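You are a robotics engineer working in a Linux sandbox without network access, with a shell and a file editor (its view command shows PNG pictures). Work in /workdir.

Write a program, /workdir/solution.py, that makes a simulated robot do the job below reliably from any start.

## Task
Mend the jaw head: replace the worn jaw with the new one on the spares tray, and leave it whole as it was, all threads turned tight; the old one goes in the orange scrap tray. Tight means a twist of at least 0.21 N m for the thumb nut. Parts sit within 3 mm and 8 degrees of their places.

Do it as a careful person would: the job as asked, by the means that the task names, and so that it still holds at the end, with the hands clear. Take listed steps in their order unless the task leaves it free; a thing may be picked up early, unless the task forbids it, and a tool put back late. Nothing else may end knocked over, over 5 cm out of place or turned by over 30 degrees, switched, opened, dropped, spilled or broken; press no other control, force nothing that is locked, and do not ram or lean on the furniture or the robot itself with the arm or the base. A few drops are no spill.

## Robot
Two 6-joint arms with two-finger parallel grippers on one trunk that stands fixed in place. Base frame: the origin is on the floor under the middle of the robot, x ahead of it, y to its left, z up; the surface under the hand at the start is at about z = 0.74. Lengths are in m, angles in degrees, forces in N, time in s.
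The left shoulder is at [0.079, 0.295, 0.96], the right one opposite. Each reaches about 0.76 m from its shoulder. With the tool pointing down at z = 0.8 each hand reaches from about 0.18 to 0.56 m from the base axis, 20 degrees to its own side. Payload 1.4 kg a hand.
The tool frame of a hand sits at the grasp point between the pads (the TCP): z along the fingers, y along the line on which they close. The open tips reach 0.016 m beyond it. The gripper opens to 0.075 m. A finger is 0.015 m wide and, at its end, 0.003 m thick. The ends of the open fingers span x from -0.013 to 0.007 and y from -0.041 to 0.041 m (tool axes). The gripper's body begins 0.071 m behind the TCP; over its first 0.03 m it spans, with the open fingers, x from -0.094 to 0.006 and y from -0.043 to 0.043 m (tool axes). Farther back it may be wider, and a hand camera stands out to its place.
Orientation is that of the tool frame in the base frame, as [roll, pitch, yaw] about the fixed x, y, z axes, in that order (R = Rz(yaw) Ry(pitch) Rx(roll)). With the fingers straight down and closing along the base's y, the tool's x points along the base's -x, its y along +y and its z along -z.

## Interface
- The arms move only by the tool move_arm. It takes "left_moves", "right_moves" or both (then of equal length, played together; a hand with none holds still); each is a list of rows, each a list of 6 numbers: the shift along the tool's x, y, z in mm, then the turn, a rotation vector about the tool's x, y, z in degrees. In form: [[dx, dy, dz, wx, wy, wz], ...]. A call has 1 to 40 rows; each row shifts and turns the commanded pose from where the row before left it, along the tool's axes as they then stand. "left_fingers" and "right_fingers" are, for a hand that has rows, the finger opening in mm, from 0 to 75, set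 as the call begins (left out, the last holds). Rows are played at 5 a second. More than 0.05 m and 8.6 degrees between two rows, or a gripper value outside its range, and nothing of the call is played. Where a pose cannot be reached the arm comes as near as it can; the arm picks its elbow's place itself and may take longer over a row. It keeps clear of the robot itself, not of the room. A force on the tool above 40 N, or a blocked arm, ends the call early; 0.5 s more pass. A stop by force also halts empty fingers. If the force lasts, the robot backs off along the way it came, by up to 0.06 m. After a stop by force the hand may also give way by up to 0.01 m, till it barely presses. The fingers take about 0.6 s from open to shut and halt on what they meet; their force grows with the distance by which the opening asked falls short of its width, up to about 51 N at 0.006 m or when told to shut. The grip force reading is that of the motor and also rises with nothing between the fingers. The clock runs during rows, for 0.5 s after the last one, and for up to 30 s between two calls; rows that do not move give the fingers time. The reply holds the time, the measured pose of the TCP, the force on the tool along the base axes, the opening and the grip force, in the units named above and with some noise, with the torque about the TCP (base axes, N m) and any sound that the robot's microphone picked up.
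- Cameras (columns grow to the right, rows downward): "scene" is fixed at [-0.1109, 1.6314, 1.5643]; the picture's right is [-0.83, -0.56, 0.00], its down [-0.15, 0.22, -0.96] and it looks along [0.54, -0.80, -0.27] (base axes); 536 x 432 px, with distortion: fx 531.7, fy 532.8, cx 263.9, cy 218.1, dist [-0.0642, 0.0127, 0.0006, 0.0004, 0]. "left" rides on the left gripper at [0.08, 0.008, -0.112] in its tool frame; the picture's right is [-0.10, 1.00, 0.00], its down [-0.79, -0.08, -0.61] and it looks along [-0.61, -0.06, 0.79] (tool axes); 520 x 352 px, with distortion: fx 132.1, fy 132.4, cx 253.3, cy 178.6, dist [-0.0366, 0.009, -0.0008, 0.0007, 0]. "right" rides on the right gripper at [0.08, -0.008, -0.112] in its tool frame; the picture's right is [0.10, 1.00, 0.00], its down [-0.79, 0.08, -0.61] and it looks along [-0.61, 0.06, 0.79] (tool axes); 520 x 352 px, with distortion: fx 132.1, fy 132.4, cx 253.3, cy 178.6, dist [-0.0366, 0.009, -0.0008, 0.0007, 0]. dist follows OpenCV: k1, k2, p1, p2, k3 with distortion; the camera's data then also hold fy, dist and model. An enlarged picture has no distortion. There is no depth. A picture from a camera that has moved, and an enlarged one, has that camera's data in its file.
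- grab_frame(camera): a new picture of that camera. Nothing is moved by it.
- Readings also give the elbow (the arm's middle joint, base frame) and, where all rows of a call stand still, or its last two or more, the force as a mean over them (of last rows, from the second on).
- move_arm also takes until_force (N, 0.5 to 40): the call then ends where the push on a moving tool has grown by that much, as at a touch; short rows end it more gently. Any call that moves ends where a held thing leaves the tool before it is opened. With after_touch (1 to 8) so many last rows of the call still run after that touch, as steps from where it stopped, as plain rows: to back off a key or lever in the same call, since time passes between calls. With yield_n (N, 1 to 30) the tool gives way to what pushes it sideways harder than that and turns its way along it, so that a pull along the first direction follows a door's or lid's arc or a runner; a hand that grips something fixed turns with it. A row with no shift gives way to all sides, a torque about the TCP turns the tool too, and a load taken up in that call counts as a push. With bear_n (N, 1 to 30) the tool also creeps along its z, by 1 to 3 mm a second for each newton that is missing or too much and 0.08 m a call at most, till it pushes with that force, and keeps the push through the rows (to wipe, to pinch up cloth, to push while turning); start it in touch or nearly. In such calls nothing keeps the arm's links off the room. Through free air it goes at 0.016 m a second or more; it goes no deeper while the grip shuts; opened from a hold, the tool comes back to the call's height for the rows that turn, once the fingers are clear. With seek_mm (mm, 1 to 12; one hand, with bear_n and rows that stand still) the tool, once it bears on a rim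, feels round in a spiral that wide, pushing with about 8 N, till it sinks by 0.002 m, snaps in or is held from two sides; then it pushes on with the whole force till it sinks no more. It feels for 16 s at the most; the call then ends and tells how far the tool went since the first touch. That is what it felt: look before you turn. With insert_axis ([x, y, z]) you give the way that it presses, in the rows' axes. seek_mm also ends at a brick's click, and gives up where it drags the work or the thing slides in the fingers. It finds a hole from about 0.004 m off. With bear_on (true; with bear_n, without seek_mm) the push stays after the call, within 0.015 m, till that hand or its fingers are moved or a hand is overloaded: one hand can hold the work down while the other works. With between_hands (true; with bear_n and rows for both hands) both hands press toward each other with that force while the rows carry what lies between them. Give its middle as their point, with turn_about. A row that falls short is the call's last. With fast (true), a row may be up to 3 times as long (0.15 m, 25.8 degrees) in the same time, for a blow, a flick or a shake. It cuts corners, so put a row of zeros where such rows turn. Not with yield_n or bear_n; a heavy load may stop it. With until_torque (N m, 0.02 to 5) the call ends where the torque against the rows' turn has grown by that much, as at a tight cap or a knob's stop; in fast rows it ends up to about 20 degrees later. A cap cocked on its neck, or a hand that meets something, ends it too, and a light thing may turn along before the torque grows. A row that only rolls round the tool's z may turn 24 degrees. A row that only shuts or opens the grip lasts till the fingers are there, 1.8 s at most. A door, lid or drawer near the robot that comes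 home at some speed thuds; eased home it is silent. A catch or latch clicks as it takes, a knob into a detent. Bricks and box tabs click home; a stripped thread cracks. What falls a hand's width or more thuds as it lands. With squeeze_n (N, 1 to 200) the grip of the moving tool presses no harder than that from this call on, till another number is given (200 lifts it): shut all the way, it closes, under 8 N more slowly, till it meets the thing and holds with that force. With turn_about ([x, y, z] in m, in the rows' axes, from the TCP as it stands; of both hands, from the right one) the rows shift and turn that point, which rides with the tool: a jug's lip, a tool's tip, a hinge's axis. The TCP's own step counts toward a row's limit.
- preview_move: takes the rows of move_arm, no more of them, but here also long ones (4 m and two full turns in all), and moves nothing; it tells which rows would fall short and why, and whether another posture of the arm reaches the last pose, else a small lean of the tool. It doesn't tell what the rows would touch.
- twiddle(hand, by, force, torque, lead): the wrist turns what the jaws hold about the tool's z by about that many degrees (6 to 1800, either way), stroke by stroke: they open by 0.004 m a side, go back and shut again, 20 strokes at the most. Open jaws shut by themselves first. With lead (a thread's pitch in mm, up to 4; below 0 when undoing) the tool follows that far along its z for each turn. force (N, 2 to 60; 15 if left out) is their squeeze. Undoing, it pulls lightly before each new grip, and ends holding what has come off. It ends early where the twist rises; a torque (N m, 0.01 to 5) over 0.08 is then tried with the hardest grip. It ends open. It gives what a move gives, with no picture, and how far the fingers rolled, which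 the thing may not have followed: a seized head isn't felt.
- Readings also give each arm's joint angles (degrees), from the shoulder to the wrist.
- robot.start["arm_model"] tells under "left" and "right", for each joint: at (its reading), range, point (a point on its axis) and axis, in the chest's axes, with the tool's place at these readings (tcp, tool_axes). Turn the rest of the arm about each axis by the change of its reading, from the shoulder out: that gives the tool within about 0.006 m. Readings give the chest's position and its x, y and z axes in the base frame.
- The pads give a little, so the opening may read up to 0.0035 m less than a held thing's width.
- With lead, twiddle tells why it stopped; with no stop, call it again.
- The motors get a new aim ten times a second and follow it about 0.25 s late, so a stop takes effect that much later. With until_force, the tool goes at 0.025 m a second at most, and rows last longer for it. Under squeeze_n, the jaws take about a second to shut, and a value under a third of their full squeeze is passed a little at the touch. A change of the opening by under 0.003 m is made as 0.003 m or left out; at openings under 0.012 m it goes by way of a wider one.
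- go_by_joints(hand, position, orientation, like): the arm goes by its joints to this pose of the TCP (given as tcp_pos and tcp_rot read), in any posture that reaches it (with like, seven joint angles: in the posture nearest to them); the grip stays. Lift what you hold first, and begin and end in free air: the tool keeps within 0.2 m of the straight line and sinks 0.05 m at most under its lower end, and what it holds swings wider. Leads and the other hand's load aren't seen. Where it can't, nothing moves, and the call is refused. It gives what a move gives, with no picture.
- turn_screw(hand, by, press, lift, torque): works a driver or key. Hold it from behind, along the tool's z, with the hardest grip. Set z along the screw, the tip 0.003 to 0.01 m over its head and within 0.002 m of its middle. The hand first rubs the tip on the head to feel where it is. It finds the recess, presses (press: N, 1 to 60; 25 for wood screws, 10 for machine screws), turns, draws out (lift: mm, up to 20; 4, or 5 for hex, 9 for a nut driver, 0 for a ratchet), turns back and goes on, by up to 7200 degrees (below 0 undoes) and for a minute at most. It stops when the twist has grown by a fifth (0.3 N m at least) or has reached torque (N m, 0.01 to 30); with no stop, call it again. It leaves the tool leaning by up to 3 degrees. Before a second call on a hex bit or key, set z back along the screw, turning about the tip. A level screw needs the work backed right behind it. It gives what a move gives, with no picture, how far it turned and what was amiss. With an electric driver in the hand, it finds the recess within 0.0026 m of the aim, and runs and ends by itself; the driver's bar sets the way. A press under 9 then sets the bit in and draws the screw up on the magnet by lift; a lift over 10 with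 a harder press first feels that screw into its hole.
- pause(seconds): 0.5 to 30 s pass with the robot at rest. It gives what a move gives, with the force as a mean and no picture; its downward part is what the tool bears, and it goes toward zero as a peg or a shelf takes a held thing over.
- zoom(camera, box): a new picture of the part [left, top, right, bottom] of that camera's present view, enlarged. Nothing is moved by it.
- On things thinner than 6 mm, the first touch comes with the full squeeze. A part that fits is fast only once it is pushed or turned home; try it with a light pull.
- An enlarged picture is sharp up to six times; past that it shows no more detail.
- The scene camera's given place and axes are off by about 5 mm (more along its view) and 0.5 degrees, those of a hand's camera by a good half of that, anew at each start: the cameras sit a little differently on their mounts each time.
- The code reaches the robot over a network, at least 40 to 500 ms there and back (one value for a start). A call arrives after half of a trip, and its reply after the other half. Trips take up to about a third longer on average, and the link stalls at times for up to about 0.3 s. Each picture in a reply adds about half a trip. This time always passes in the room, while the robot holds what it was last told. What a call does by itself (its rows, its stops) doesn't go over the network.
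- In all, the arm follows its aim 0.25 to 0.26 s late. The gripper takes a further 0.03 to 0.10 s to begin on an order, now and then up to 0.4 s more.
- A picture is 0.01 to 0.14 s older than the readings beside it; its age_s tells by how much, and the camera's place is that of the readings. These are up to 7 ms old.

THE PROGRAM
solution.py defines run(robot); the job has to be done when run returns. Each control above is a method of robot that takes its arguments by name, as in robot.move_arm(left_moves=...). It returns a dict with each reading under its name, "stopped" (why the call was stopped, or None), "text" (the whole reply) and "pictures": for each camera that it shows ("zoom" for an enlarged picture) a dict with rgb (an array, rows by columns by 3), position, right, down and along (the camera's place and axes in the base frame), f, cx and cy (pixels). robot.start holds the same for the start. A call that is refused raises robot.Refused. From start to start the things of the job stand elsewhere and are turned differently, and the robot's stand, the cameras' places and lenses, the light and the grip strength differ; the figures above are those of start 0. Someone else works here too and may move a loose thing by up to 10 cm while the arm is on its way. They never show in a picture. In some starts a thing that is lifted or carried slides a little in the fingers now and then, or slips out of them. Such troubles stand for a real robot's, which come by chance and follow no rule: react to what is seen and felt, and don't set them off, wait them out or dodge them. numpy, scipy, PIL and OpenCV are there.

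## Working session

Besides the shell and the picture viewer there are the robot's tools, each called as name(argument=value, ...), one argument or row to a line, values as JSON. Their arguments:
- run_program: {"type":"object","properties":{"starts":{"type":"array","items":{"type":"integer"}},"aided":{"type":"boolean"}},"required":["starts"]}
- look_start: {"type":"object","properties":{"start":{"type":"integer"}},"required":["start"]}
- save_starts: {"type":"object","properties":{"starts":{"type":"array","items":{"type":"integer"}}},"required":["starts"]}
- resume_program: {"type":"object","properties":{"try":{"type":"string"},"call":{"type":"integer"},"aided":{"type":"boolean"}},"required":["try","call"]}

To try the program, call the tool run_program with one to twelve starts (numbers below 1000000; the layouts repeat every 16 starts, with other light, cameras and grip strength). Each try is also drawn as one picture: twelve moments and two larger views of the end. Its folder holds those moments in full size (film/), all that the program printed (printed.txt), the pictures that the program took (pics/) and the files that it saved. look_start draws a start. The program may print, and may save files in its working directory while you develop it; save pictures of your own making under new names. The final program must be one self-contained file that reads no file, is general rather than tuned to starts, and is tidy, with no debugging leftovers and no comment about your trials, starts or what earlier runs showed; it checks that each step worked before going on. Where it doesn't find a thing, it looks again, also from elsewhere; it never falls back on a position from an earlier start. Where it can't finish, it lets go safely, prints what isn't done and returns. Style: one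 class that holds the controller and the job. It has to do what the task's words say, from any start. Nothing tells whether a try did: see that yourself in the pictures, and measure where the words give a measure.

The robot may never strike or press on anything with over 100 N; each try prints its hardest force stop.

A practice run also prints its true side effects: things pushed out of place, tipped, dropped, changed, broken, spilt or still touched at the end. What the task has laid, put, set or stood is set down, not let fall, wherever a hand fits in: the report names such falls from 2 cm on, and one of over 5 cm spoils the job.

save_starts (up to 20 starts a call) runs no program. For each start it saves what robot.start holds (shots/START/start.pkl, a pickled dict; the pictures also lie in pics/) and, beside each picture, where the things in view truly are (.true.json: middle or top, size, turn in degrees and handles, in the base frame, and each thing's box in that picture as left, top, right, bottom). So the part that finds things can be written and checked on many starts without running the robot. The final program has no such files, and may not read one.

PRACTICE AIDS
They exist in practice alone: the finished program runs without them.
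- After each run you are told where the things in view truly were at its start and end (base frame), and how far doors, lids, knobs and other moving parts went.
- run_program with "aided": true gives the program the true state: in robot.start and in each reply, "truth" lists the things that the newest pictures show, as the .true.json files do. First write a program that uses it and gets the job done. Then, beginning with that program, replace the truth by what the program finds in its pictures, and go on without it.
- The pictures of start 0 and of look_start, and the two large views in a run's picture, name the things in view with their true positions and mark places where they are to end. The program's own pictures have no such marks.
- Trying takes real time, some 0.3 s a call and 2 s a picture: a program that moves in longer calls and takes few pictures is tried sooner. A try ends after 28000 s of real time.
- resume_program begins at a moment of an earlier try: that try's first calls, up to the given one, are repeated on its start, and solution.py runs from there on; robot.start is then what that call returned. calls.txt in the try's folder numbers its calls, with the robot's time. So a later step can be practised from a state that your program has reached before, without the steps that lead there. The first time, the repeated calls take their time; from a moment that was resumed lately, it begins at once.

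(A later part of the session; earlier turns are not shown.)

```bash
cd /workdir && sed -n 1,420p dev/job.py
```

```text
from parts import *

SIDES = ('left', 'right')
STIFFNESS = np.array([80.0, 80, 80, 10, 10, 10])
WIGGLE = np.array([0.8, 0.7, -0.9, 1.5, 1.5, 1.5])
STROKES = ((10, 85), (15, 72), (20, 60), (25, 55), (28, 48), (32, 40))
TILTS = (20, 12, 28, 4, 36, 43)
ODD_TILTS = (-10, -25, -45, 51, -135, 141, -70, 110, -60, 120, -85, 95, -100, 80, -115, 65)
AIM_SHIFTS = ((0, 0), (-1.8, 0), (0, 0), (1.8, 0), (-1, 1.5), (-1, -1.5), (-3.5, 0))
LEAST_ELBOW_BEND = 22
MAP_HALF, MAP_CELL = 450, 5
TRAVEL_HEIGHT = 135
NUT_OPENING = 42
HARD_GRIP, LIGHT_GRIP = 100, 30
THREAD_LENGTH = 7.5
TIGHT, TWIST_AIMED = 0.21, 0.34


class JawHeadJob:
    """Mends the jaw head. Poses are 4 x 4 matrices in mm, in the head's own frame unless they say otherwise."""

    def __init__(self, robot):
        self.robot = robot
        self.reading = robot.start
        self.head = frame([0, 0, 740])
        self.arms = [self.make_arm(side) for side in SIDES]
        self.worker = self.active = self.worn = None
        self.sightings = []
        self.bare = np.zeros((2 * MAP_HALF // MAP_CELL + 1,) * 2, bool)
        self.parts = []
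        self.jaws = [self.add_part(f'jaw {k + 1}', 'jaw', jaw_seat(angle)) for k, angle in enumerate(POCKETS)]
        self.ring = self.add_part('cam ring', 'ring', frame([0, 0, 56]))
        self.bridge = self.add_part('funnel bridge', 'bridge', frame([0, 0, 65]))
        self.nuts = [self.add_part(f'thumb nut {k + 1}', 'nut', frame([0, y, 73])) for k, y in enumerate(STUDS)]
        self.new = self.add_part('new jaw', 'jaw')
        self.spares = self.make_tray('spares tray', 'green', 135, 117, 16)
        self.scrap = self.make_tray('scrap tray', 'orange', 146, 116, 30)

    def add_part(self, name, kind, seat=None):
        part = SimpleNamespace(name=name, kind=kind, seat=seat, pose=seat, seated=seat is not None, lost=seat is None,
                               dropped=False, box=box_of(KINDS[kind]['shape']), **KINDS[kind])
        self.parts.append(part)
        return part

    def make_tray(self, name, colour, length, width, height):
        box = np.array([[-length / 2, -width / 2, 0], [length / 2, width / 2, height]])
        rim = shape([loop(rect(*box[:, 0] + [d, -d], *box[:, 1] + [d, -d]), height) for d in (1, 6)])
        return SimpleNamespace(name=name, colour=colour, box=box, shape=rim, pose=None, whole=False, area=2500.0)

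    def make_arm(self, side):
        model, used = self.robot.start['arm_model'][side], [0, 1, 3, 4, 5, 6]
        chest = frame(np.array(self.reading['chest position']) * 1000, R=np.array(self.reading['chest axes']).T)
        axes = np.array(model['axis'])[used] @ chest[:3, :3].T
        tcp = chest @ frame(np.array(model['tcp']) * 1000, R=np.array(model['tool_axes']).T)
        arm = SimpleNamespace(side=side, rest=np.array(model['at'])[used], limits=np.array(model['range'], float)[used] + [1, -1],
                              points=apply(chest, np.array(model['point'])[used] * 1000),
                              axes=axes / np.linalg.norm(axes, axis=1)[:, None],
                              tcp=frame(tcp[:3, 3], R=Rotation.from_matrix(tcp[:3, :3]).as_matrix()),
                              offsets=np.zeros(6), fix=np.zeros(6), sag=np.zeros(6), shut=False, held=None, grip=None, load=0.0,
                              finger_shots=[], measured=False)
        arm.limits[2, 0] = LEAST_ELBOW_BEND
        arm.command = self.read_pose(arm)
        arm.q = self.read_joints(arm)
        arm.lens = dict(self.robot.start['pictures'][side])
        arm.mount = arm.given_mount = inv(camera_pose(arm.lens)) @ arm.command
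        return arm

    # ------------------------------------------------------------ readings

    def read_pose(self, arm):
        R = Rotation.from_euler('xyz', self.reading[arm.side + '_tcp_rot'], degrees=True).as_matrix()
        return frame(np.array(self.reading[arm.side + '_tcp_pos']) * 1000, R=R)

    def read_joints(self, arm):
        return inverse(arm, self.read_pose(arm), np.array(self.reading[arm.side + '_joint angles'])[[0, 1, 3, 4, 5, 6]])[0]

    def gap(self, arm):
        return self.reading[arm.side + '_finger_gap'] * 1000

    def torque(self, arm):
        """The torque on the tool about the vertical (N m); a nut that resists tightening makes it positive."""
        return self.reading[arm.side + '_ft_torque'][2]

    def modelled(self, arm, q):
        return inv(self.head) @ forward(arm, q + arm.offsets)[0]

    def tool(self, arm):
        """Where the tool truly is, as far as the readings and the last look tell."""
        return nudged(self.modelled(arm, self.read_joints(arm)), arm.fix)

    def droop(self, arm, q):
        """How far the soft joints give under the weight in the hand (degrees)."""
        if not arm.load:
            return np.zeros(6)
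        T, J = forward(arm, q)
        force = np.array([0, 0, -arm.load])
        moment = np.cross(T[:3, :3] @ apply(arm.grip, arm.held.middle), force)
        return np.degrees((np.degrees(J[:3].T @ force) + J[3:].T @ moment) / 1000 / STIFFNESS)

    def aim(self, arm):
        """Where the tool should come to rest with its present command."""
        return nudged(self.modelled(arm, arm.q + self.droop(arm, arm.q)), arm.fix + arm.sag)

    def lag(self, arm):
        return difference(self.tool(arm), self.aim(arm))

    def camera(self, arm):
        return self.tool(arm) @ inv(arm.mount)

    def azimuth(self, arm, point):
        d = np.asarray(point)[:3] - apply(inv(self.head), arm.points[0])
        return np.degrees(np.arctan2(d[1], d[0]))

    def span(self, arm, point):
        return np.linalg.norm((np.asarray(point)[:3] - apply(inv(self.head), arm.points[0]))[:2])

    def place_of(self, part):
        return next((self.tool(arm) @ arm.grip for arm in self.arms if arm.held is part), part.pose)

    # ------------------------------------------------------------ moving

    def solve(self, arm, T, near=None):
        """Motor angles that bring the tool to T, and the room left to the joints' limits."""
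        if near is None:
            swing = wrap(self.azimuth(arm, T[:3, 3]) + heading(self.head))
            roll = wrap(bearing(T) + heading(self.head) - swing)
            near = np.array([swing * arm.axes[0, 2], 25, 70, 60, 90, roll * np.sign(arm.axes[5, 2])])
        give = arm.offsets + self.droop(arm, near)
        q, miss = inverse(arm, self.head @ nudged(T, -arm.fix - arm.sag), near + give, *(arm.limits.T + give))
        q = q - arm.offsets - self.droop(arm, q)
        return q, -miss if miss else min((q - arm.limits[:, 0]).min(), (arm.limits[:, 1] - q).min())

    def play(self, arm, path, fingers=None, **options):
        """Sends the arm through a list of motor angles; tells whether it got to their end.

        The rows are rounded as the robot rounds them, or its command would drift away from the one kept here."""
        if fingers is not None:
            options[arm.side + '_fingers'], arm.shut = float(fingers), fingers == 0
        for start in range(0, len(path), 40):
            rows, pose = [], arm.command
            for q in np.clip(path[start:start + 40], *(arm.limits.T + [[-0.5], [0.5]])):
                step = twist(inv(pose) @ forward(arm, q)[0])
                rows.append([*step[:3].round(1).tolist(), *step[3:].round(2).tolist()])
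                pose = pose @ untwist(rows[-1])
            self.reading = self.robot.move_arm(**{arm.side + '_moves': rows}, **options)
            stopped = self.reading['stopped'] or 'out of reach' in self.reading['text']
            arm.command, arm.q = (self.read_pose(arm), self.read_joints(arm)) if stopped else (pose, q)
            self.noted(arm)
            if arm.held is not None and self.gap(arm) < width_in(arm.held, inv(arm.grip)) - 5:
                part = self.let_go(arm)
                part.dropped = True
                raise self.lose(part, 'slipped out of the fingers')
            if stopped and 'until_torque' in options:
                return False
            if stopped:
                raise RuntimeError(f'the {arm.side} arm was stopped on its way')
        return True

    def lose(self, part, how):
        part.lost, part.seated = True, False
        return RuntimeError(f'the {part.name} {how}')

    def line(self, arm, poses, speed=30.0, spin=7.5):
        """Motor angles along straight lines through the poses; the wrist turns the way that stays within its range."""
        path, q, A = [], arm.q, self.aim(arm)
        for B in poses:
            out = [self.azimuth(arm, T[:3, 3]) for T in (A, B)]
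            swing = wrap(bearing(B) - out[1]) - wrap(bearing(A) - out[0]) + wrap(out[1] - out[0])
            rest = difference(frame(yaw=-swing) @ B, A)[3:]
            shift = B[:3, 3] - A[:3, 3]
            n = int(np.ceil(max(np.linalg.norm(shift) / speed, np.hypot(swing, np.linalg.norm(rest)) / spin, 1e-3)))
            for s in np.arange(1, n + 1) / n:
                R = frame(yaw=s * swing) @ turn(s * rest) @ A
                q, room = self.solve(arm, frame(A[:3, 3] + s * shift, R=R[:3, :3]), q)
                if room < -30:
                    raise RuntimeError(f'the {arm.side} arm does not reach far enough')
                path.append(q)
            A = B
        return path

    def move(self, arm, *poses, settle=False, speed=30.0, fingers=None, **options):
        """A settled move ends with a dying wiggle, which leaves every joint in the middle of its friction and play."""
        path = self.line(arm, poses, speed)
        path.append(path[-1])
        if settle:
            path += [path[-1] + WIGGLE * size * (-1) ** k for k, size in enumerate(np.linspace(1.5, 0.2, 16))] + [path[-1]] * 2
        arrived = self.play(arm, path, fingers, **options)
        if settle:
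            lag = self.lag(arm)
            arm.sag = arm.sag + lag * (0.8 if np.linalg.norm(lag[:3]) > 4.5 else 0.4)
        return arrived

    def set_fingers(self, arm, opening, rows=4, **options):
        self.play(arm, [arm.q] * rows, opening, **options)

    def in_base(self, arm, x, y, z, yaw, tilt):
        """A pose given in the base frame, with y and yaw counted toward the arm's own side."""
        out = 1 if arm.side == 'left' else -1
        return inv(self.head) @ pointing([x, out * y, z], out * yaw, tilt)

    def call_up(self, arm):
        """Makes this arm the one at work: the other makes way, and an arm that has not worked yet is measured."""
        if self.active is not arm:
            if self.active is not None:
                self.park(self.active)
            self.active = arm
        if not arm.measured:
            self.study_head(arm)

    def travel(self, arm, goal, **options):
        """Up to a safe height, across and down."""
        start = self.aim(arm)
        ends = [raised(T, max(0, TRAVEL_HEIGHT - T[2, 3])) for T in (start, goal)]
        near = np.linalg.norm((goal - start)[:2, 3]) < 15 and abs(wrap(bearing(goal) - bearing(start))) < 10
        self.move(arm, *([] if near else ends), goal, speed=30.0 if arm.held is None else 15.0, **options)

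    def park(self, arm):
        self.travel(arm, self.in_base(arm, 290, 400, 960, 10, 20))

    # ------------------------------------------------------------ looking

    def snap(self, arm, points, least=44.0):
        """An enlarged picture that takes in the points."""
        P = apply(inv(self.camera(arm)), points)
        uv = pixels(arm.lens, P[P[:, 2] > 15] if (P[:, 2] > 15).any() else np.array([[0, 0, 1.0]]))
        size = np.array(arm.lens['rgb'].shape[1::-1], float)
        low, high = np.clip(uv.min(0), 0, size), np.clip(uv.max(0), 0, size)
        half = size / size[0] * np.clip(((high - low + 6) / 2 * size[0] / size).max(), least, size[0] / 2)
        middle = np.clip((low + high) / 2, half, size - half)
        box = [int(round(v)) for v in (*(middle - half), *(middle + half))]
        return self.robot.zoom(camera=arm.side, box=box)['pictures']['zoom']

    def wide(self, arm):
        return self.robot.grab_frame(camera=arm.side)['pictures'][arm.side]

    def hand_in_view(self, arm):
        return moved_solids(gripper_solids(round(self.gap(arm), 1)), arm.mount)

    def blockers(self, arm, part=None):
        """The solids, in the camera's frame, that may hide the part, or else the head."""
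        view = inv(self.camera(arm))
        solids = self.hand_in_view(arm)
        if part is not None:
            solids += moved_solids(BASE['solids'], view)
        for other in self.parts:
            if other is not part and not other.lost and (part is not None or not other.seated):
                solids += moved_solids(other.shape['solids'], view @ self.place_of(other))
        return solids

    def head_shape(self):
        return merge((BASE, np.eye(4)), *[(p.shape, p.pose) for p in self.parts if p.seated and not p.lost])

    def fits(self, pic, view, s, guesses, blockers, radius, step, keep=4, colour=None, **options):
        """The fits that start from the search's likeliest poses, the best first: pose (world), share, count."""
        reach = float(np.clip(1.2 * step * pic['f'] / max(40, (view @ guesses[0])[2, 3]), 3, 12))
        likeliest = search(pic, view, s, guesses, radius, step, blockers, keep, colour)
        found = [refine([(pic, s)], view @ T, blockers, reach, **options) for T in likeliest]
        found = sorted(found, key=lambda f: -f[1] * f[2] / (f[2] + 15))
        return [(inv(view) @ T, share, count) for T, share, count in found] or [(guesses[0], 0.0, 0)]

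    def look_at_head(self, arm, doubt=0.0, note=False):
        """Measures where the tool truly is from a picture of the head, and gives that picture."""
        s = self.head_shape()
        pic = self.snap(arm, prism_corners(rect(-62, 78, -100, 100), 0, 90))
        view, blockers = inv(self.camera(arm)), self.blockers(arm)
        T, share, count = refine([(pic, s)], view, blockers, 7)
        if share < 0.75 or doubt:
            guesses = [frame([0, 0, z], yaw) for z in (-9, 0, 9) for yaw in (-4, 0, 4)]
            found, *quality = self.fits(pic, view, s, guesses, blockers, max(doubt, 16), 4)[0]
            if quality[0] > share:
                T, (share, count) = view @ found, quality
        self.log('head', arm.side, round(share, 2), count, twist(inv(view) @ T))
        self.show('head', pic, T, s, blockers)
        if share < 0.66 or count < 100:
            return None
        q = self.read_joints(arm)
        if note:
            self.sightings.append((arm, q, inv(T)))
            self.calibrate()
        arm.fix = difference(inv(T) @ arm.mount, self.modelled(arm, q))
        return pic

    def look_at_fingers(self, arm):
        """Measures how the camera sits on the hand."""
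        gap = self.gap(arm)
        pic = self.snap(arm, apply(self.tool(arm), [[6, y * (gap / 2 + 14), z] for y in (-1, 1) for z in (26, -42)]))
        arm.finger_shots.append((pic, finger_shape(gap)))
        starts = [arm.mount] + [arm.given_mount @ frame(d) for d in ([3, 0, -4], [-3, 0, 4], [3, 0, 2], [-3, 0, -2], [0, 3, 0], [0, -3, 0])]
        fits = [refine(arm.finger_shots, T, reach=12, give=(3, 3, 4, .3, .3, .3), anchor=arm.given_mount) for T in starts]
        arm.mount, share, _ = max(fits, key=lambda f: f[1])
        self.log('fingers', arm.side, round(share, 2), twist(inv(arm.given_mount) @ arm.mount))
        return share

    def close_up(self, arm, part, pose, margin):
        return self.snap(arm, np.vstack([points_of(part, pose) + d for d in margin * np.vstack([np.eye(3), -np.eye(3)])]))

    def leeway(self, pose, give=(8, 8, 5, 1, 1, 8)):
        """How far a part that lies level may be off (mm, degrees), in its own axes."""
        return np.sqrt(np.square(np.reshape(give, (2, 3))) @ np.square(pose[:3, :3])).ravel()

    def measure(self, arm, part, give=None):
        """Fits the part's pose in a close picture; tells whether it was found about where it was expected."""
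        held = arm.held is part
        view, blockers, guess = inv(self.camera(arm)), self.blockers(arm, part), self.place_of(part)
        give = np.array(give, float) if give else np.full(6, 5.0) if held else self.leeway(guess)
        pic = self.close_up(arm, part, guess, 8)
        T, share, count = refine([(pic, part.shape)], view @ guess, blockers, 10, give)
        if share < 0.8:
            swings = [self.tool(arm)[:3, 1] * a for a in (-24, -16, -8, 8, 16, 24)] if held else []
            swings += [(0, 0, a) for a in (-8, 0, 8)]
            guesses = [raised(tipped(guess, apply(guess, part.pad), s), z) for s in swings for z in (-8, -4, 0, 4, 8)]
            found, *quality = self.fits(pic, view, part.shape, guesses, blockers, min(14, 2 * give[0]), 2, give=give)[0]
            if quality[0] > share + 0.03:
                T, (share, count) = view @ found, quality
        self.log('measure', part.name, round(share, 2), count, twist(inv(view @ guess) @ T), 'at', twist(inv(view) @ T))
        self.show(part.name, pic, T, part.shape, blockers)
        if share < 0.64 or count < 20:
            return False
        part.pose = inv(view) @ T
        if held:
            arm.grip = inv(arm.mount) @ T
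        return True

    def calibrate(self):
        """Fits the head's place and the joints' offsets to all sightings of the head."""
        def misfit(x):
            head = frame(x[:3], x[3])
            rows = [x[4:] / 2.0, [(x[2] - 740) / 5.0]]
            for arm, q, camera in self.sightings:
                offsets = x[4 + 6 * SIDES.index(arm.side):][:6]
                rows.append(difference(head @ camera @ arm.mount, forward(arm, q + offsets)[0]) / [1, 1, 1, .2, .2, .2])
            return np.concatenate(rows)

        x = least_squares(misfit, np.r_[self.head[:3, 3], heading(self.head), self.arms[0].offsets, self.arms[1].offsets], method='lm').x
        self.head = frame(x[:3], x[3])
        for k, arm in enumerate(self.arms):
            arm.offsets, arm.fix = x[4 + 6 * k:10 + 6 * k], np.zeros(6)
        self.log('calib', x, np.abs(misfit(x)[13:]).max())

    # ------------------------------------------------------------ getting to know the bench

    def find_head(self):
        """Looks over the table for the red base plate and checks each red patch against the head's shape."""
        s = self.head_shape()
        for y, yaw in ((230, -10), (330, 15), (160, -35)):
            for arm in self.arms:
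                self.move(arm, self.in_base(arm, 330, y, 990, yaw, 22))
            patches_seen = []
            for arm in self.arms:
                for pose, _, area in patches(self.wide(arm), self.camera(arm), 'red', [450, 0], 520, [20], 5, 45):
                    if 3000 < area < 40000 and self.span(arm, pose[:3, 3]) < 620:
                        patches_seen.append((self.span(arm, pose[:3, 3]), arm, pose[:3, 3]))
            for _, arm, p in sorted(patches_seen, key=lambda f: f[0])[:3]:
                pic = self.snap(arm, prism_corners(rect(-135, 135, -135, 135), 0, 60) + [p[0], p[1], 0])
                view, blockers = inv(self.camera(arm)), self.blockers(arm)
                rough = self.fits(pic, view, s, [frame([p[0], p[1], 0], a) for a in range(0, 360, 6)], blockers, 54, 6)[0]
                guesses = [frame([*rough[0][:2, 3], z], heading(rough[0]) + a) for z in (-20, -10, 0, 10, 20) for a in (-3, 0, 3)]
                found, share, count = max(rough, self.fits(pic, view, s, guesses, blockers, 28, 4)[0], key=lambda f: f[1])
                self.log('find', arm.side, p, share, count, twist(found))
                self.show('find', pic, view @ found, s, blockers)
                if share > 0.66 and count > 150:
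                    self.sightings.append((arm, self.read_joints(arm), inv(view @ found)))
                    self.head = self.head @ frame([*found[:2, 3], 0], heading(found))
                    self.calibrate()
                    return
        raise RuntimeError('the jaw head was not found')

    def study_head(self, arm):
        """Looks at the head from several sides, which gives the errors of this arm and of its camera."""
        reach, out = self.span(arm, np.zeros(3)), self.azimuth(arm, np.zeros(3))
        if reach < 530:
            stands = [(-40, 0, 190, 0, 20), (0, 10, 160, 50, 20), (0, -10, 160, -50, 20), (-90, 0, 150, 0, 15)]
        else:
            stands = [(430 - reach, 0, 220, 0, 20), (470 - reach, -50, 170, 20, 28), (440 - reach, 60, 170, -25, 22)]
        seen, share, arm.finger_shots = 0, 0.0, []
        for k, (x, y, z, yaw, tilt) in enumerate(stands):
            self.travel(arm, frame(yaw=out) @ pointing([x, y, z], yaw, tilt), settle=True, fingers=(60, 30, 45, 75)[k])
            share = self.look_at_fingers(arm)
            if self.look_at_head(arm, doubt=0 if seen else 40, note=True) is not None:
                seen += 1
                self.scan(arm)
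        if seen < 2 or share < 0.5:
            raise RuntimeError(f'the {arm.side} hand could not be measured against the head')
        self.sightings = [s for s in self.sightings if s[0] is not arm] + [s for s in self.sightings if s[0] is arm][-seen:]
        self.calibrate()
        arm.measured = True

    def scan(self, arm):
        """Notes where the table is bare, and where the trays stand, by their colours."""
        pic, camera = self.wide(arm), self.camera(arm)
        mask, seen, grid = plan_view(pic, camera, plain(pic), (0, 0), MAP_HALF, MAP_CELL, 0)
        mask = (mask > 0.9) & seen & (np.linalg.norm(grid - camera[:3, 3], axis=-1) < 2.2 * camera[2, 3])
        mask[mask] = ~hidden(apply(inv(camera), grid[mask]), np.zeros(3), self.hand_in_view(arm))
        labels = cv2.connectedComponents(mask.astype(np.uint8), connectivity=4)[1]
        beside_head = labels[mask & (box_distance(grid, np.eye(4), HEAD_BOX) < 60)]
        if len(beside_head):
            self.bare |= labels == np.bincount(beside_head).argmax()
        for tray in (self.spares, self.scrap):
            for pose, sides, area in patches(pic, camera, tray.colour, (0, 0), MAP_HALF + 120, [1, tray.box[1, 2] - 1], 3, 24):
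                whole = np.abs(sides - 2 * tray.box[1, :2]).max() < 9 and area > 6000
                if min(self.span(a, pose[:3, 3]) for a in self.arms) < 750 and (whole or not tray.whole and tray.area < area < 20000):
                    tray.pose, tray.whole, tray.area = pose, whole, area
                    self.log('patch', tray.name, twist(pose), sides, whole)
        self.show('scan', pic, inv(camera), BASE, [])

    def survey(self):
        if self.worker is None:
            self.find_head()
            self.worker, self.active = sorted(self.arms, key=lambda arm: self.span(arm, np.zeros(3)))
        self.call_up(self.worker)
        for tray in (self.spares, self.scrap):
            if not tray.whole:
                self.find_tray(tray)

    def nearest_arm(self, point):
        arm = min(self.arms, key=lambda arm: self.span(arm, point) - 100 * (arm is self.active))
        self.call_up(arm)
        return arm

    def find_tray(self, tray):
```

```bash
cd /workdir && sed -n 420,790p dev/job.py
```

```text
    def find_tray(self, tray):
        """Looks for a tray where it was last seen, and else all over the table."""
        places = [] if tray.pose is None else [tray.pose[:3, 3]]
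        tray.whole, tray.area = False, 2500.0
        for place in places + [apply(inv(self.head), [480, y, 740]) for y in (-150, -400, 150, 400)] + places:
            arm = self.nearest_arm(place)
            for stand in self.stands_over(arm, place)[:3 if tray.pose is not None else 1]:
                self.travel(arm, stand, fingers=75)
                self.scan(arm)
                if tray.whole:
                    return
        raise RuntimeError(f'the {tray.name} was not found')

    def find_new_jaw(self):
        self.find_tray(self.spares)
        self.new.pose = raised(self.spares.pose, TRAY_FLOOR)
        self.find(self.new)

    def stands_over(self, arm, middle):
        """Poses from which the camera has the table round this point in view; none lies behind the head, where the leaflet stands."""
        span, out = self.span(arm, middle), self.azimuth(arm, middle)
        level_with_head = span + (10 - middle[0]) / max(np.cos(np.radians(out)), 0.1)
        ahead, tilt = np.clip(min(span - 40, level_with_head), 260, 470) - span, np.interp(span, [220, 500], [0, 24])
        poses = [frame([*middle[:2], 0], out) @ pointing([ahead + x, y, z], yaw, tilt)
                 for x, y, z, yaw in ((0, 0, 165, 0), (0, -40, 165, 30), (0, 40, 165, -30), (-50, 0, 230, 0))]
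        return [T for T in poses if self.solve(arm, T)[1] > 3 and self.clear_of_trunk(arm, T)]

    def find(self, part):
        """Searches for a loose part from several sides of its last known place, then ever farther from it."""
        last = part.pose[:3, 3] * [1, 1, 0]
        places = [last + d for d in sorted(lattice(400, 170), key=np.linalg.norm)]
        places = [p for p in places[1:] if apply(self.head, p)[0] > 160 and min(self.span(arm, p) for arm in self.arms) < 620]
        near = [p for p in places if np.linalg.norm(p - last) < 250]
        for place, views in [(last, slice(0, 2)), *[(p, slice(0, 1)) for p in near], (last, slice(2, 4)), *[(p, slice(1, 2)) for p in places]]:
            arm = self.nearest_arm(place)
            for stand in self.stands_over(arm, place)[views]:
                self.travel(arm, stand, settle=True, fingers=75)
                self.scan(arm)
                for rough in self.spot(arm, part, place):
                    pose = self.make_out(arm, part, rough)
                    if pose is not None:
                        return self.note_found(part, pose)
        raise RuntimeError(f'the {part.name} was not found')

    def spot(self, arm, part, place):
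        """The likeliest poses of a part that lies in any way near the place, on the table or on the head."""
        middles = place + lattice(125, 50)
        pic = self.snap(arm, np.vstack([p + prism_corners(ngon(0, 0, 36 + part.box[1, 1], 4), 0, 40) for p in middles]))
        on_head = middles[box_distance(middles, np.eye(4), HEAD_BOX) < 10]
        view, rough = inv(self.camera(arm)), []
        for points in [middles] + [on_head + [0, 0, z] for z in (20, 55, 75) if len(on_head)]:
            guesses = [frame(p) @ T for p in points for poses in lies(part) for T in poses]
            rough += self.fits(pic, view, part.shape, guesses, self.hand_in_view(arm), 36, 3, 8, part.colour, give=(8, 8, 8, 3, 3, 3))
        eye = self.camera(arm)[:3, 3]

        def sight_line(thing, pose):
            line = apply(pose, thing.middle) - eye
            return line / np.linalg.norm(line)

        taken = [sight_line(p, p.pose) for p in self.parts if p.kind == part.kind and p is not part and not p.lost]
        poses = []
        for pose, share, count in sorted(rough, key=lambda f: -f[1] * f[2] / (f[2] + 15)):
            if share > 0.55 and all(np.linalg.norm(sight_line(part, pose) - line) > 0.05 for line in taken):
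                taken.append(sight_line(part, pose))
                poses.append(pose)
                self.log('rough', round(share, 2), count, twist(pose))
        self.show('search ' + part.name, pic, view @ (poses or [part.pose])[0], part.shape, self.hand_in_view(arm))
        return poses[:3]

    def make_out(self, arm, part, rough):
        """Tells from a close picture just how the part lies at a rough pose, level or leaning; None if it is not there."""
        pic, view, blockers = self.close_up(arm, part, rough, 14), inv(self.camera(arm)), self.blockers(arm, part)
        middle, level = apply(rough, part.middle), points_of(part, rough)[:, 2].min()
        line = self.camera(arm)[:3, 3] - middle

        def merit(fit):
            return (fit[1] - 0.5) * fit[2]

        found = []
        for poses in lies(part):
            height = apply(poses[0], part.middle)[2]
            feet = [middle + line * (level + z + height - middle[2]) / line[2] - [0, 0, height] for z in (-8, 0, 8)]
            guesses = [frame(p) @ T for p in feet for T in poses]
            found.append(max(self.fits(pic, view, part.shape, guesses, blockers, 12, 2, give=self.leeway(poses[0])), key=merit))
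        pose, share, count = max(found, key=merit)
        if share < 0.85:
            guesses = [tipped(T, apply(T, part.middle), s) for T, _, _ in found for s in lattice(48, 16)]
            leaning = max(self.fits(pic, view, part.shape, guesses, blockers, 10, 2, 8, give=(8, 8, 8, 8, 8, 8)), key=merit)
            if leaning[1] > share + 0.08:
                pose, share, count = leaning
        self.log('found', part.name, share, count, twist(pose), [(round(f[1], 2), f[2]) for f in found])
        self.show('found ' + part.name, pic, view @ pose, part.shape, blockers)
        return pose if share > 0.76 and self.is_plausible(part, pose, pic, view, blockers, share) else None

    def is_plausible(self, part, pose, pic, view, blockers, share):
        """Whether a fitted pose is mostly in view, takes up nothing else's room and shows the part's colour."""
        seen = seen_edges(pic, view @ pose, part.shape, blockers)[:, :3]
        core = apply(view @ pose, 0.5 * seen + 0.5 * np.array(part.middle))
        others = [s for p in self.parts if p is not part and p.kind == part.kind and not p.lost
                  for s in moved_solids(p.shape['solids'], view @ self.place_of(p))]
        if len(seen) < max(40, 0.55 * len(seen_edges(pic, view @ pose, part.shape))) or any_within(core, others):
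            return False
        if part.colour is None or share > 0.88:
            return True
        inner = pixels(pic, apply(view @ pose, 0.8 * seen + 0.2 * np.array(part.middle)))
        return sample(colours(pic)[part.colour].astype(np.float32), inner[None]).mean() > 0.2

    def note_found(self, part, pose):
        swing = heading(pose) - heading(part.pose)
        part.pose, part.lost = pose @ frame(yaw=wrap(swing, part.period) - swing if lean(pose) < 45 else 0), False
        off = pose[:3, 3] - part.seat[:3, 3] if part.kind == 'nut' else np.inf * np.ones(3)
        part.seated = np.linalg.norm(off[:2]) < 7 and abs(off[2]) < 14 and lean(pose) < 12

    def stands_over_jaws(self):
        return [frame(yaw=self.azimuth(self.worker, np.zeros(3))) @ pointing([20, 0, 135], yaw, 20) for yaw in (0, 40, -40)]

    def tell_worn_jaw(self):
        """The worn jaw is the one whose top is much darker and less yellow than those of the others."""
        arm, dullness = self.worker, []
        self.call_up(arm)
        top = np.array([[x, y, 36.2] for x in (-11, -8, -5, -2, 10, 13) for y in (-6, -3, 0, 3, 6)], float)
        for stand in self.stands_over_jaws():
            self.travel(arm, stand, settle=True, fingers=75)
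            pic = self.look_at_head(arm)
            if pic is None:
                continue
            shine = []
            for jaw in self.jaws:
                P = apply(inv(self.camera(arm)) @ jaw.seat, top)
                P = P[~hidden(P, np.zeros(3), self.blockers(arm, jaw))]
                shine.append(np.median(sample(tones(pic), pixels(pic, P)[None])[0] @ [1, 0, 1.5]) if len(P) > 8 else np.nan)
            dullness.append(np.nanmedian(shine) - np.array(shine))
            mean = np.nan_to_num(np.nanmean(dullness, axis=0))
            self.log('darkness', dullness[-1])
            if len(dullness) > 1 and np.diff(np.sort(mean))[-1] > 0.2:
                self.worn = self.jaws[int(mean.argmax())]
                self.worn.name, self.worn.colour, self.new.seat = 'worn jaw', None, self.worn.seat
                return
        raise RuntimeError('the worn jaw could not be told from the others')

    # ------------------------------------------------------------ planning

    def things_but(self, part):
        return [t for t in (self.spares, self.scrap, *self.parts) if t is not part and t.pose is not None]

    def clear_of_trunk(self, arm, T):
        return apply(self.head, (T @ inv(arm.mount))[:3, 3])[0] > 205 and apply(self.head, T[:3, 3])[0] > 230

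    def play_for_fingers(self, part, pose, grasp):
        """How much wider than the part the fingers can open round it without the hand touching anything; 0 if it always would."""
        points = np.vstack([BASE['edges'][:, :3]] + [points_of(t, t.pose) for t in self.things_but(part)])
        points = np.vstack([apply(inv(raised(pose @ grasp, z)), points) for z in (0, 15, 30, 50)])
        points = points[(np.abs(points[:, :2]).max(1) < 110) & (points[:, 2] < 18)]
        return next((play for play in (18, 13, 8) if not any_within(points, gripper_solids(width_in(part, grasp) + play) + [CAMERA_HOUSING])), 0)

    def room(self, arm, part, pose, grasp):
        """Degrees left to the joints' limits at and above a grasp; less in a tight place, and below 0 where the hand does not fit."""
        T = pose @ grasp
        roll = wrap(bearing(T) - self.azimuth(arm, T[:3, 3]))
        if T[2, 2] > -0.64 or abs(T[2, 1]) > 0.6 or abs(roll) > 125 or self.span(arm, T[:3, 3]) > 680:
            return -90.0
        if (T @ inv(arm.mount))[2, 3] < 28 or apply(T, [-94, 0, -71])[2] < 8 or not self.clear_of_trunk(arm, T):
            return -90.0
        room = {18: 90, 13: 10, 8: 5, 0: -90}[self.play_for_fingers(part, pose, grasp)]
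        for z in (-5, max(40, TRAVEL_HEIGHT - 25 - T[2, 3])):
            room = room if room < 0 else min(room, self.solve(arm, raised(T, z))[1])
        return room

    def ways(self, part, arms, odd=False):
        """The ways (arm, the tool's pose in the part's frame) of holding the part, the handiest first.

        The odd ones serve for a part that has fallen over or lies in a tight place."""
        up = part.pose[2, :3] if odd else np.zeros(3)
        floor = (part.shape['edges'][:, :3] @ up).min()
        return [(arm, frame(pad + up * max(0, 10 + floor - pad @ up)) @ turn([roll, 0, 0]) @ pointing([0, 0, 0], yaw, tilt))
                for pad, roll, yaws in ((part.pad, 0, part.yaws), *part.holds * odd)
                for tilt in TILTS + ODD_TILTS * odd for yaw in yaws for arm in arms]

    def taking(self, arm, part, grasp, least):
        """The grasp, if it has this much room where the part lies; a nut may be taken from any side."""
        def awkwardness(twin):
            T = part.pose @ twin
            return abs(wrap(bearing(T) - self.azimuth(arm, T[:3, 3]))) + 300 * abs(T[2, 1])

        twins = [frame(yaw=a) @ grasp for a in range(0, 360, 10 if part.kind == 'nut' else 360)]
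        return next((twin for twin in sorted(twins, key=awkwardness) if self.room(arm, part, part.pose, twin) > least), None)

    def free_spots(self, part, cost, turns):
        """Poses on the bare table that keep clear of everything else, place by place in the order of their cost."""
        ticks = np.arange(-MAP_HALF, MAP_HALF + 1, MAP_CELL)
        grid = np.stack(np.broadcast_arrays(ticks[:, None], ticks[None, :], 0.0), -1)
        space = cv2.distanceTransform(np.pad(self.bare, 1).astype(np.uint8), cv2.DIST_L2, 5)[1:-1, 1:-1] * MAP_CELL + 12
        boxes = [(np.eye(4), HEAD_BOX)] + [(t.pose, t.box) for t in self.things_but(part)]
        space = np.min([space, *[box_distance(grid, *box) for box in boxes]], axis=0)
        usable = (space > 35) & (apply(self.head, grid)[..., 0] > 280)

        def clear(pose, margin):
            cells = np.rint((points_of(part, pose)[::3, :2] + MAP_HALF) / MAP_CELL).astype(int)
            return space[tuple(np.clip(cells, 0, len(ticks) - 1).T)].min() > margin

        choices = [(cost(p) + extra, margin, p) for p in grid[::3, ::3][usable[::3, ::3]] for margin, extra in ((42, 0), (28, 70))]
        for _, margin, p in sorted(choices, key=lambda c: c[0]):
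            poses = [frame(p) @ T for T in turns if clear(frame(p) @ T, margin)]
            if poses:
                yield poses

    def plan(self, part, goals, ways):
        """The next carry that brings the part nearer to one of the goals: arm, grasp, pose, and whether that is a goal."""
        for least in (12, 8, 4):
            ends = []
            for arm, grasp in ways:
                goal = next((g for g in goals if self.room(arm, part, g, grasp) > least), None)
                if goal is not None:
                    ends.append((arm, grasp))
                    taking = self.taking(arm, part, grasp, least) if lean(part.pose) < 45 else None
                    if taking is not None:
                        return arm, taking, goal, True
            for carry in self.relays(part, ends[0], least) if ends else ():
                return *carry, False
        raise RuntimeError(f'there is no way to carry the {part.name}')

    def relays(self, part, end, least):
        """Carries (arm, grasp, pose) to the bare table after which the way end can take the part.

        A part that has fallen over is stood up by quarter turns about the line on which the fingers close."""
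        def quarters(grasp):
            return round(lean(laid(part, grasp)) / 90)

        ways = sorted(self.ways(part, sorted(self.arms, key=lambda arm: arm is not self.active), odd=True), key=lambda w: quarters(w[1]))
        takings = ((arm, grasp, self.taking(arm, part, grasp, least)) for arm, grasp in ways)
        for arm, grasp, taking in islice((t for t in takings if t[2] is not None), 4):
            nexts = [w for w in ways if w[0] is arm and quarters(w[1]) == quarters(grasp) - 1] or [end]
            arms, down = (arm, nexts[0][0]), laid(part, grasp)
            spots = self.free_spots(part, lambda p: max(abs(self.span(a, p) - 340) for a in arms) + 0.1 * np.linalg.norm(p - part.pose[:3, 3]),
                                    [frame(yaw=a) @ down for a in range(0, 360, 10)])
            for poses in islice(spots, 40):
                rooms = [self.room(arm, part, T, grasp) for T in poses]
                rooms = [room if room < least else min(room, max(self.room(a, part, levelled(T, part.middle), g) for a, g in nexts))
                         for room, T in zip(rooms, poses)]
                if max(rooms) > least:
                    yield arm, taking, poses[int(np.argmax(rooms))]

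    def spot_aside(self, arm, part):
        """A free place for the held part, nearby and out of the other arm's way."""
        other, here, grasp = next(a for a in self.arms if a is not arm), self.place_of(part)[:3, 3] * [1, 1, 0], inv(arm.grip)
        down = laid(part, grasp)
        turns = [frame(yaw=bearing(self.tool(arm)) - bearing(down @ grasp) + a) @ down for a in sorted(range(-150, 181, 30), key=abs)]
        bulk = part.box[1, 1] / 60
        for poses in self.free_spots(part, lambda p: np.linalg.norm(p - here) + bulk * max(0, 600 - self.span(other, p)), turns):
            for pose in poses:
                if self.room(arm, part, pose, grasp) > 16:
                    return pose
        raise RuntimeError(f'there is no room to lay the {part.name} down')

    # ------------------------------------------------------------ handling parts

    def close_on(self, arm, part, squeeze=HARD_GRIP):
        """Shuts the fingers; tells whether they hold the part as they should."""
        grasp = inv(part.pose) @ self.tool(arm)
        self.set_fingers(arm, 0, 6, squeeze_n=squeeze)
        if abs(self.gap(arm) - width_in(part, grasp) + 0.4) > 2.0:
            self.state(arm, 'BAD GRIP')
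            self.set_fingers(arm, width_in(part, grasp) + 14)
            return False
        if part.kind == 'nut':
            part.pose = part.pose @ frame(yaw=bearing(grasp))
        arm.held, arm.grip = part, inv(self.tool(arm)) @ part.pose
        return True

    def let_go(self, arm):
        part, part.pose = arm.held, self.place_of(arm.held)
        arm.held, arm.load = None, 0.0
        return part

    def sight(self, arm, part):
        return self.look_at_head(arm) is not None if part.seated else self.measure(arm, part)

    def take(self, arm, part, grasp):
        """Picks the part up; grasp is the tool's pose in the part's frame."""
        self.call_up(arm)
        goal = part.pose @ grasp
        opening = width_in(part, grasp) + max(8, self.play_for_fingers(part, part.pose, grasp))
        self.travel(arm, raised(goal, max(30, 72 - goal[2, 3])), settle=True, fingers=opening)
        for attempt in range(5):
            if not self.sight(arm, part):
                raise self.lose(part, 'is not where it was')
            off = difference(self.tool(arm), part.pose @ grasp)
            if np.linalg.norm(off[:3]) < 1.0 + 0.5 * attempt and np.linalg.norm(off[3:]) < 2.0:
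                break
            self.move(arm, part.pose @ grasp, settle=True, speed=12)
        self.state(arm, 'round')
        if not self.close_on(arm, part):
            raise RuntimeError(f'the fingers did not get hold of the {part.name}')
        start = self.tool(arm)
        arm.load, part.seated = part.weight, False
        self.move(arm, start, raised(start, part.entry + 10), speed=3)
        self.state(arm, 'lifted')

    def set_down(self, arm, pose):
        """Sets the held part down on whatever lies at the pose's height, and lifts the hand clear."""
        part = arm.held
        self.travel(arm, raised(pose, 25) @ inv(arm.grip), settle=True)
        self.measure(arm, part)
        goal = pose @ inv(arm.grip)
        self.move(arm, raised(goal, 8), raised(goal, -4), speed=4)
        arm.load = 0.0
        for depth in (8, 14, 20, 26):
            self.move(arm, raised(goal, -depth), speed=4)
            self.state(arm, 'down')
            if self.lag(arm)[2] > 5:
                break
        if self.lag(arm)[2] <= 5 or self.place_of(part)[2, 3] > pose[2, 3] + 9:
            arm.load = part.weight
            for x, y in np.rint((points_of(part, pose)[:, :2] + MAP_HALF) / MAP_CELL).astype(int):
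                self.bare[x - 2:x + 3, y - 2:y + 3] = False
            raise RuntimeError(f'the {part.name} does not come to stand there')
        self.release(arm)
        part.pose, part.dropped = levelled(part.pose, part.middle), False
        if lean(pose) > 2 or not self.measure(arm, part):
            part.lost = True
            self.find(part)

    def release(self, arm):
        self.move(arm, raised(self.tool(arm), -1))
        opening = self.gap(arm) + 16
        self.let_go(arm)
        self.set_fingers(arm, opening)
        self.move(arm, raised(self.aim(arm), 32), speed=8, settle=True)

    def pick_for(self, part, goals, ways):
        """Takes the part for its next carry toward one of the goals; gives the arm, the pose and whether that is a goal."""
        if part.lost:
            self.find(part)
        arm, grasp, pose, last = self.plan(part, goals, ways)
        self.log('plan', part.name, arm.side, bearing(grasp), tilt_of(grasp), twist(pose), last)
        self.take(arm, part, grasp)
        return arm, pose, last

    def fetch(self, part, goals, ways):
        """Takes the part so that it can be carried to one of the goals, changing hands or grip on the table if need be."""
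        for _ in range(7):
            arm, pose, last = self.pick_for(part, goals, ways)
            if last:
                return arm, pose
            self.set_down(arm, pose)
        raise RuntimeError(f'the {part.name} could not be brought within reach')

    def homing(self, part):
        """The goal of a part on the head, and the ways of holding it for that."""
        if part.kind != 'nut':
            return [part.seat], self.ways(part, [self.worker])
        out, tilt, half = self.stroke_plan(part)
        return [raised(part.seat, THREAD_LENGTH) @ frame(yaw=out + half)], [(self.worker, pointing(part.pad, 0, tilt))]

    def line_up(self, arm, pose):
        """Holds the part at the pose, by looking at it and at the head in turn."""
        part = arm.held
        for attempt in range(12):
            self.move(arm, pose @ inv(arm.grip), settle=True, speed=8)
            fix = arm.fix
            if self.look_at_head(arm) is None or not self.measure(arm, part):
                continue
            if attempt:
                arm.sag = arm.sag - 0.5 * (arm.fix - fix)
            off = difference(part.pose, pose)
            self.log('line up', off)
            if np.linalg.norm(off[:2]) < 0.6 + 0.2 * attempt and abs(off[2]) < 3 and np.abs(off[3:]).max() < 0.6 + 0.2 * attempt:
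                return
        raise RuntimeError(f'the {part.name} cannot be lined up')

    def presses(self, arm, pose, height):
```

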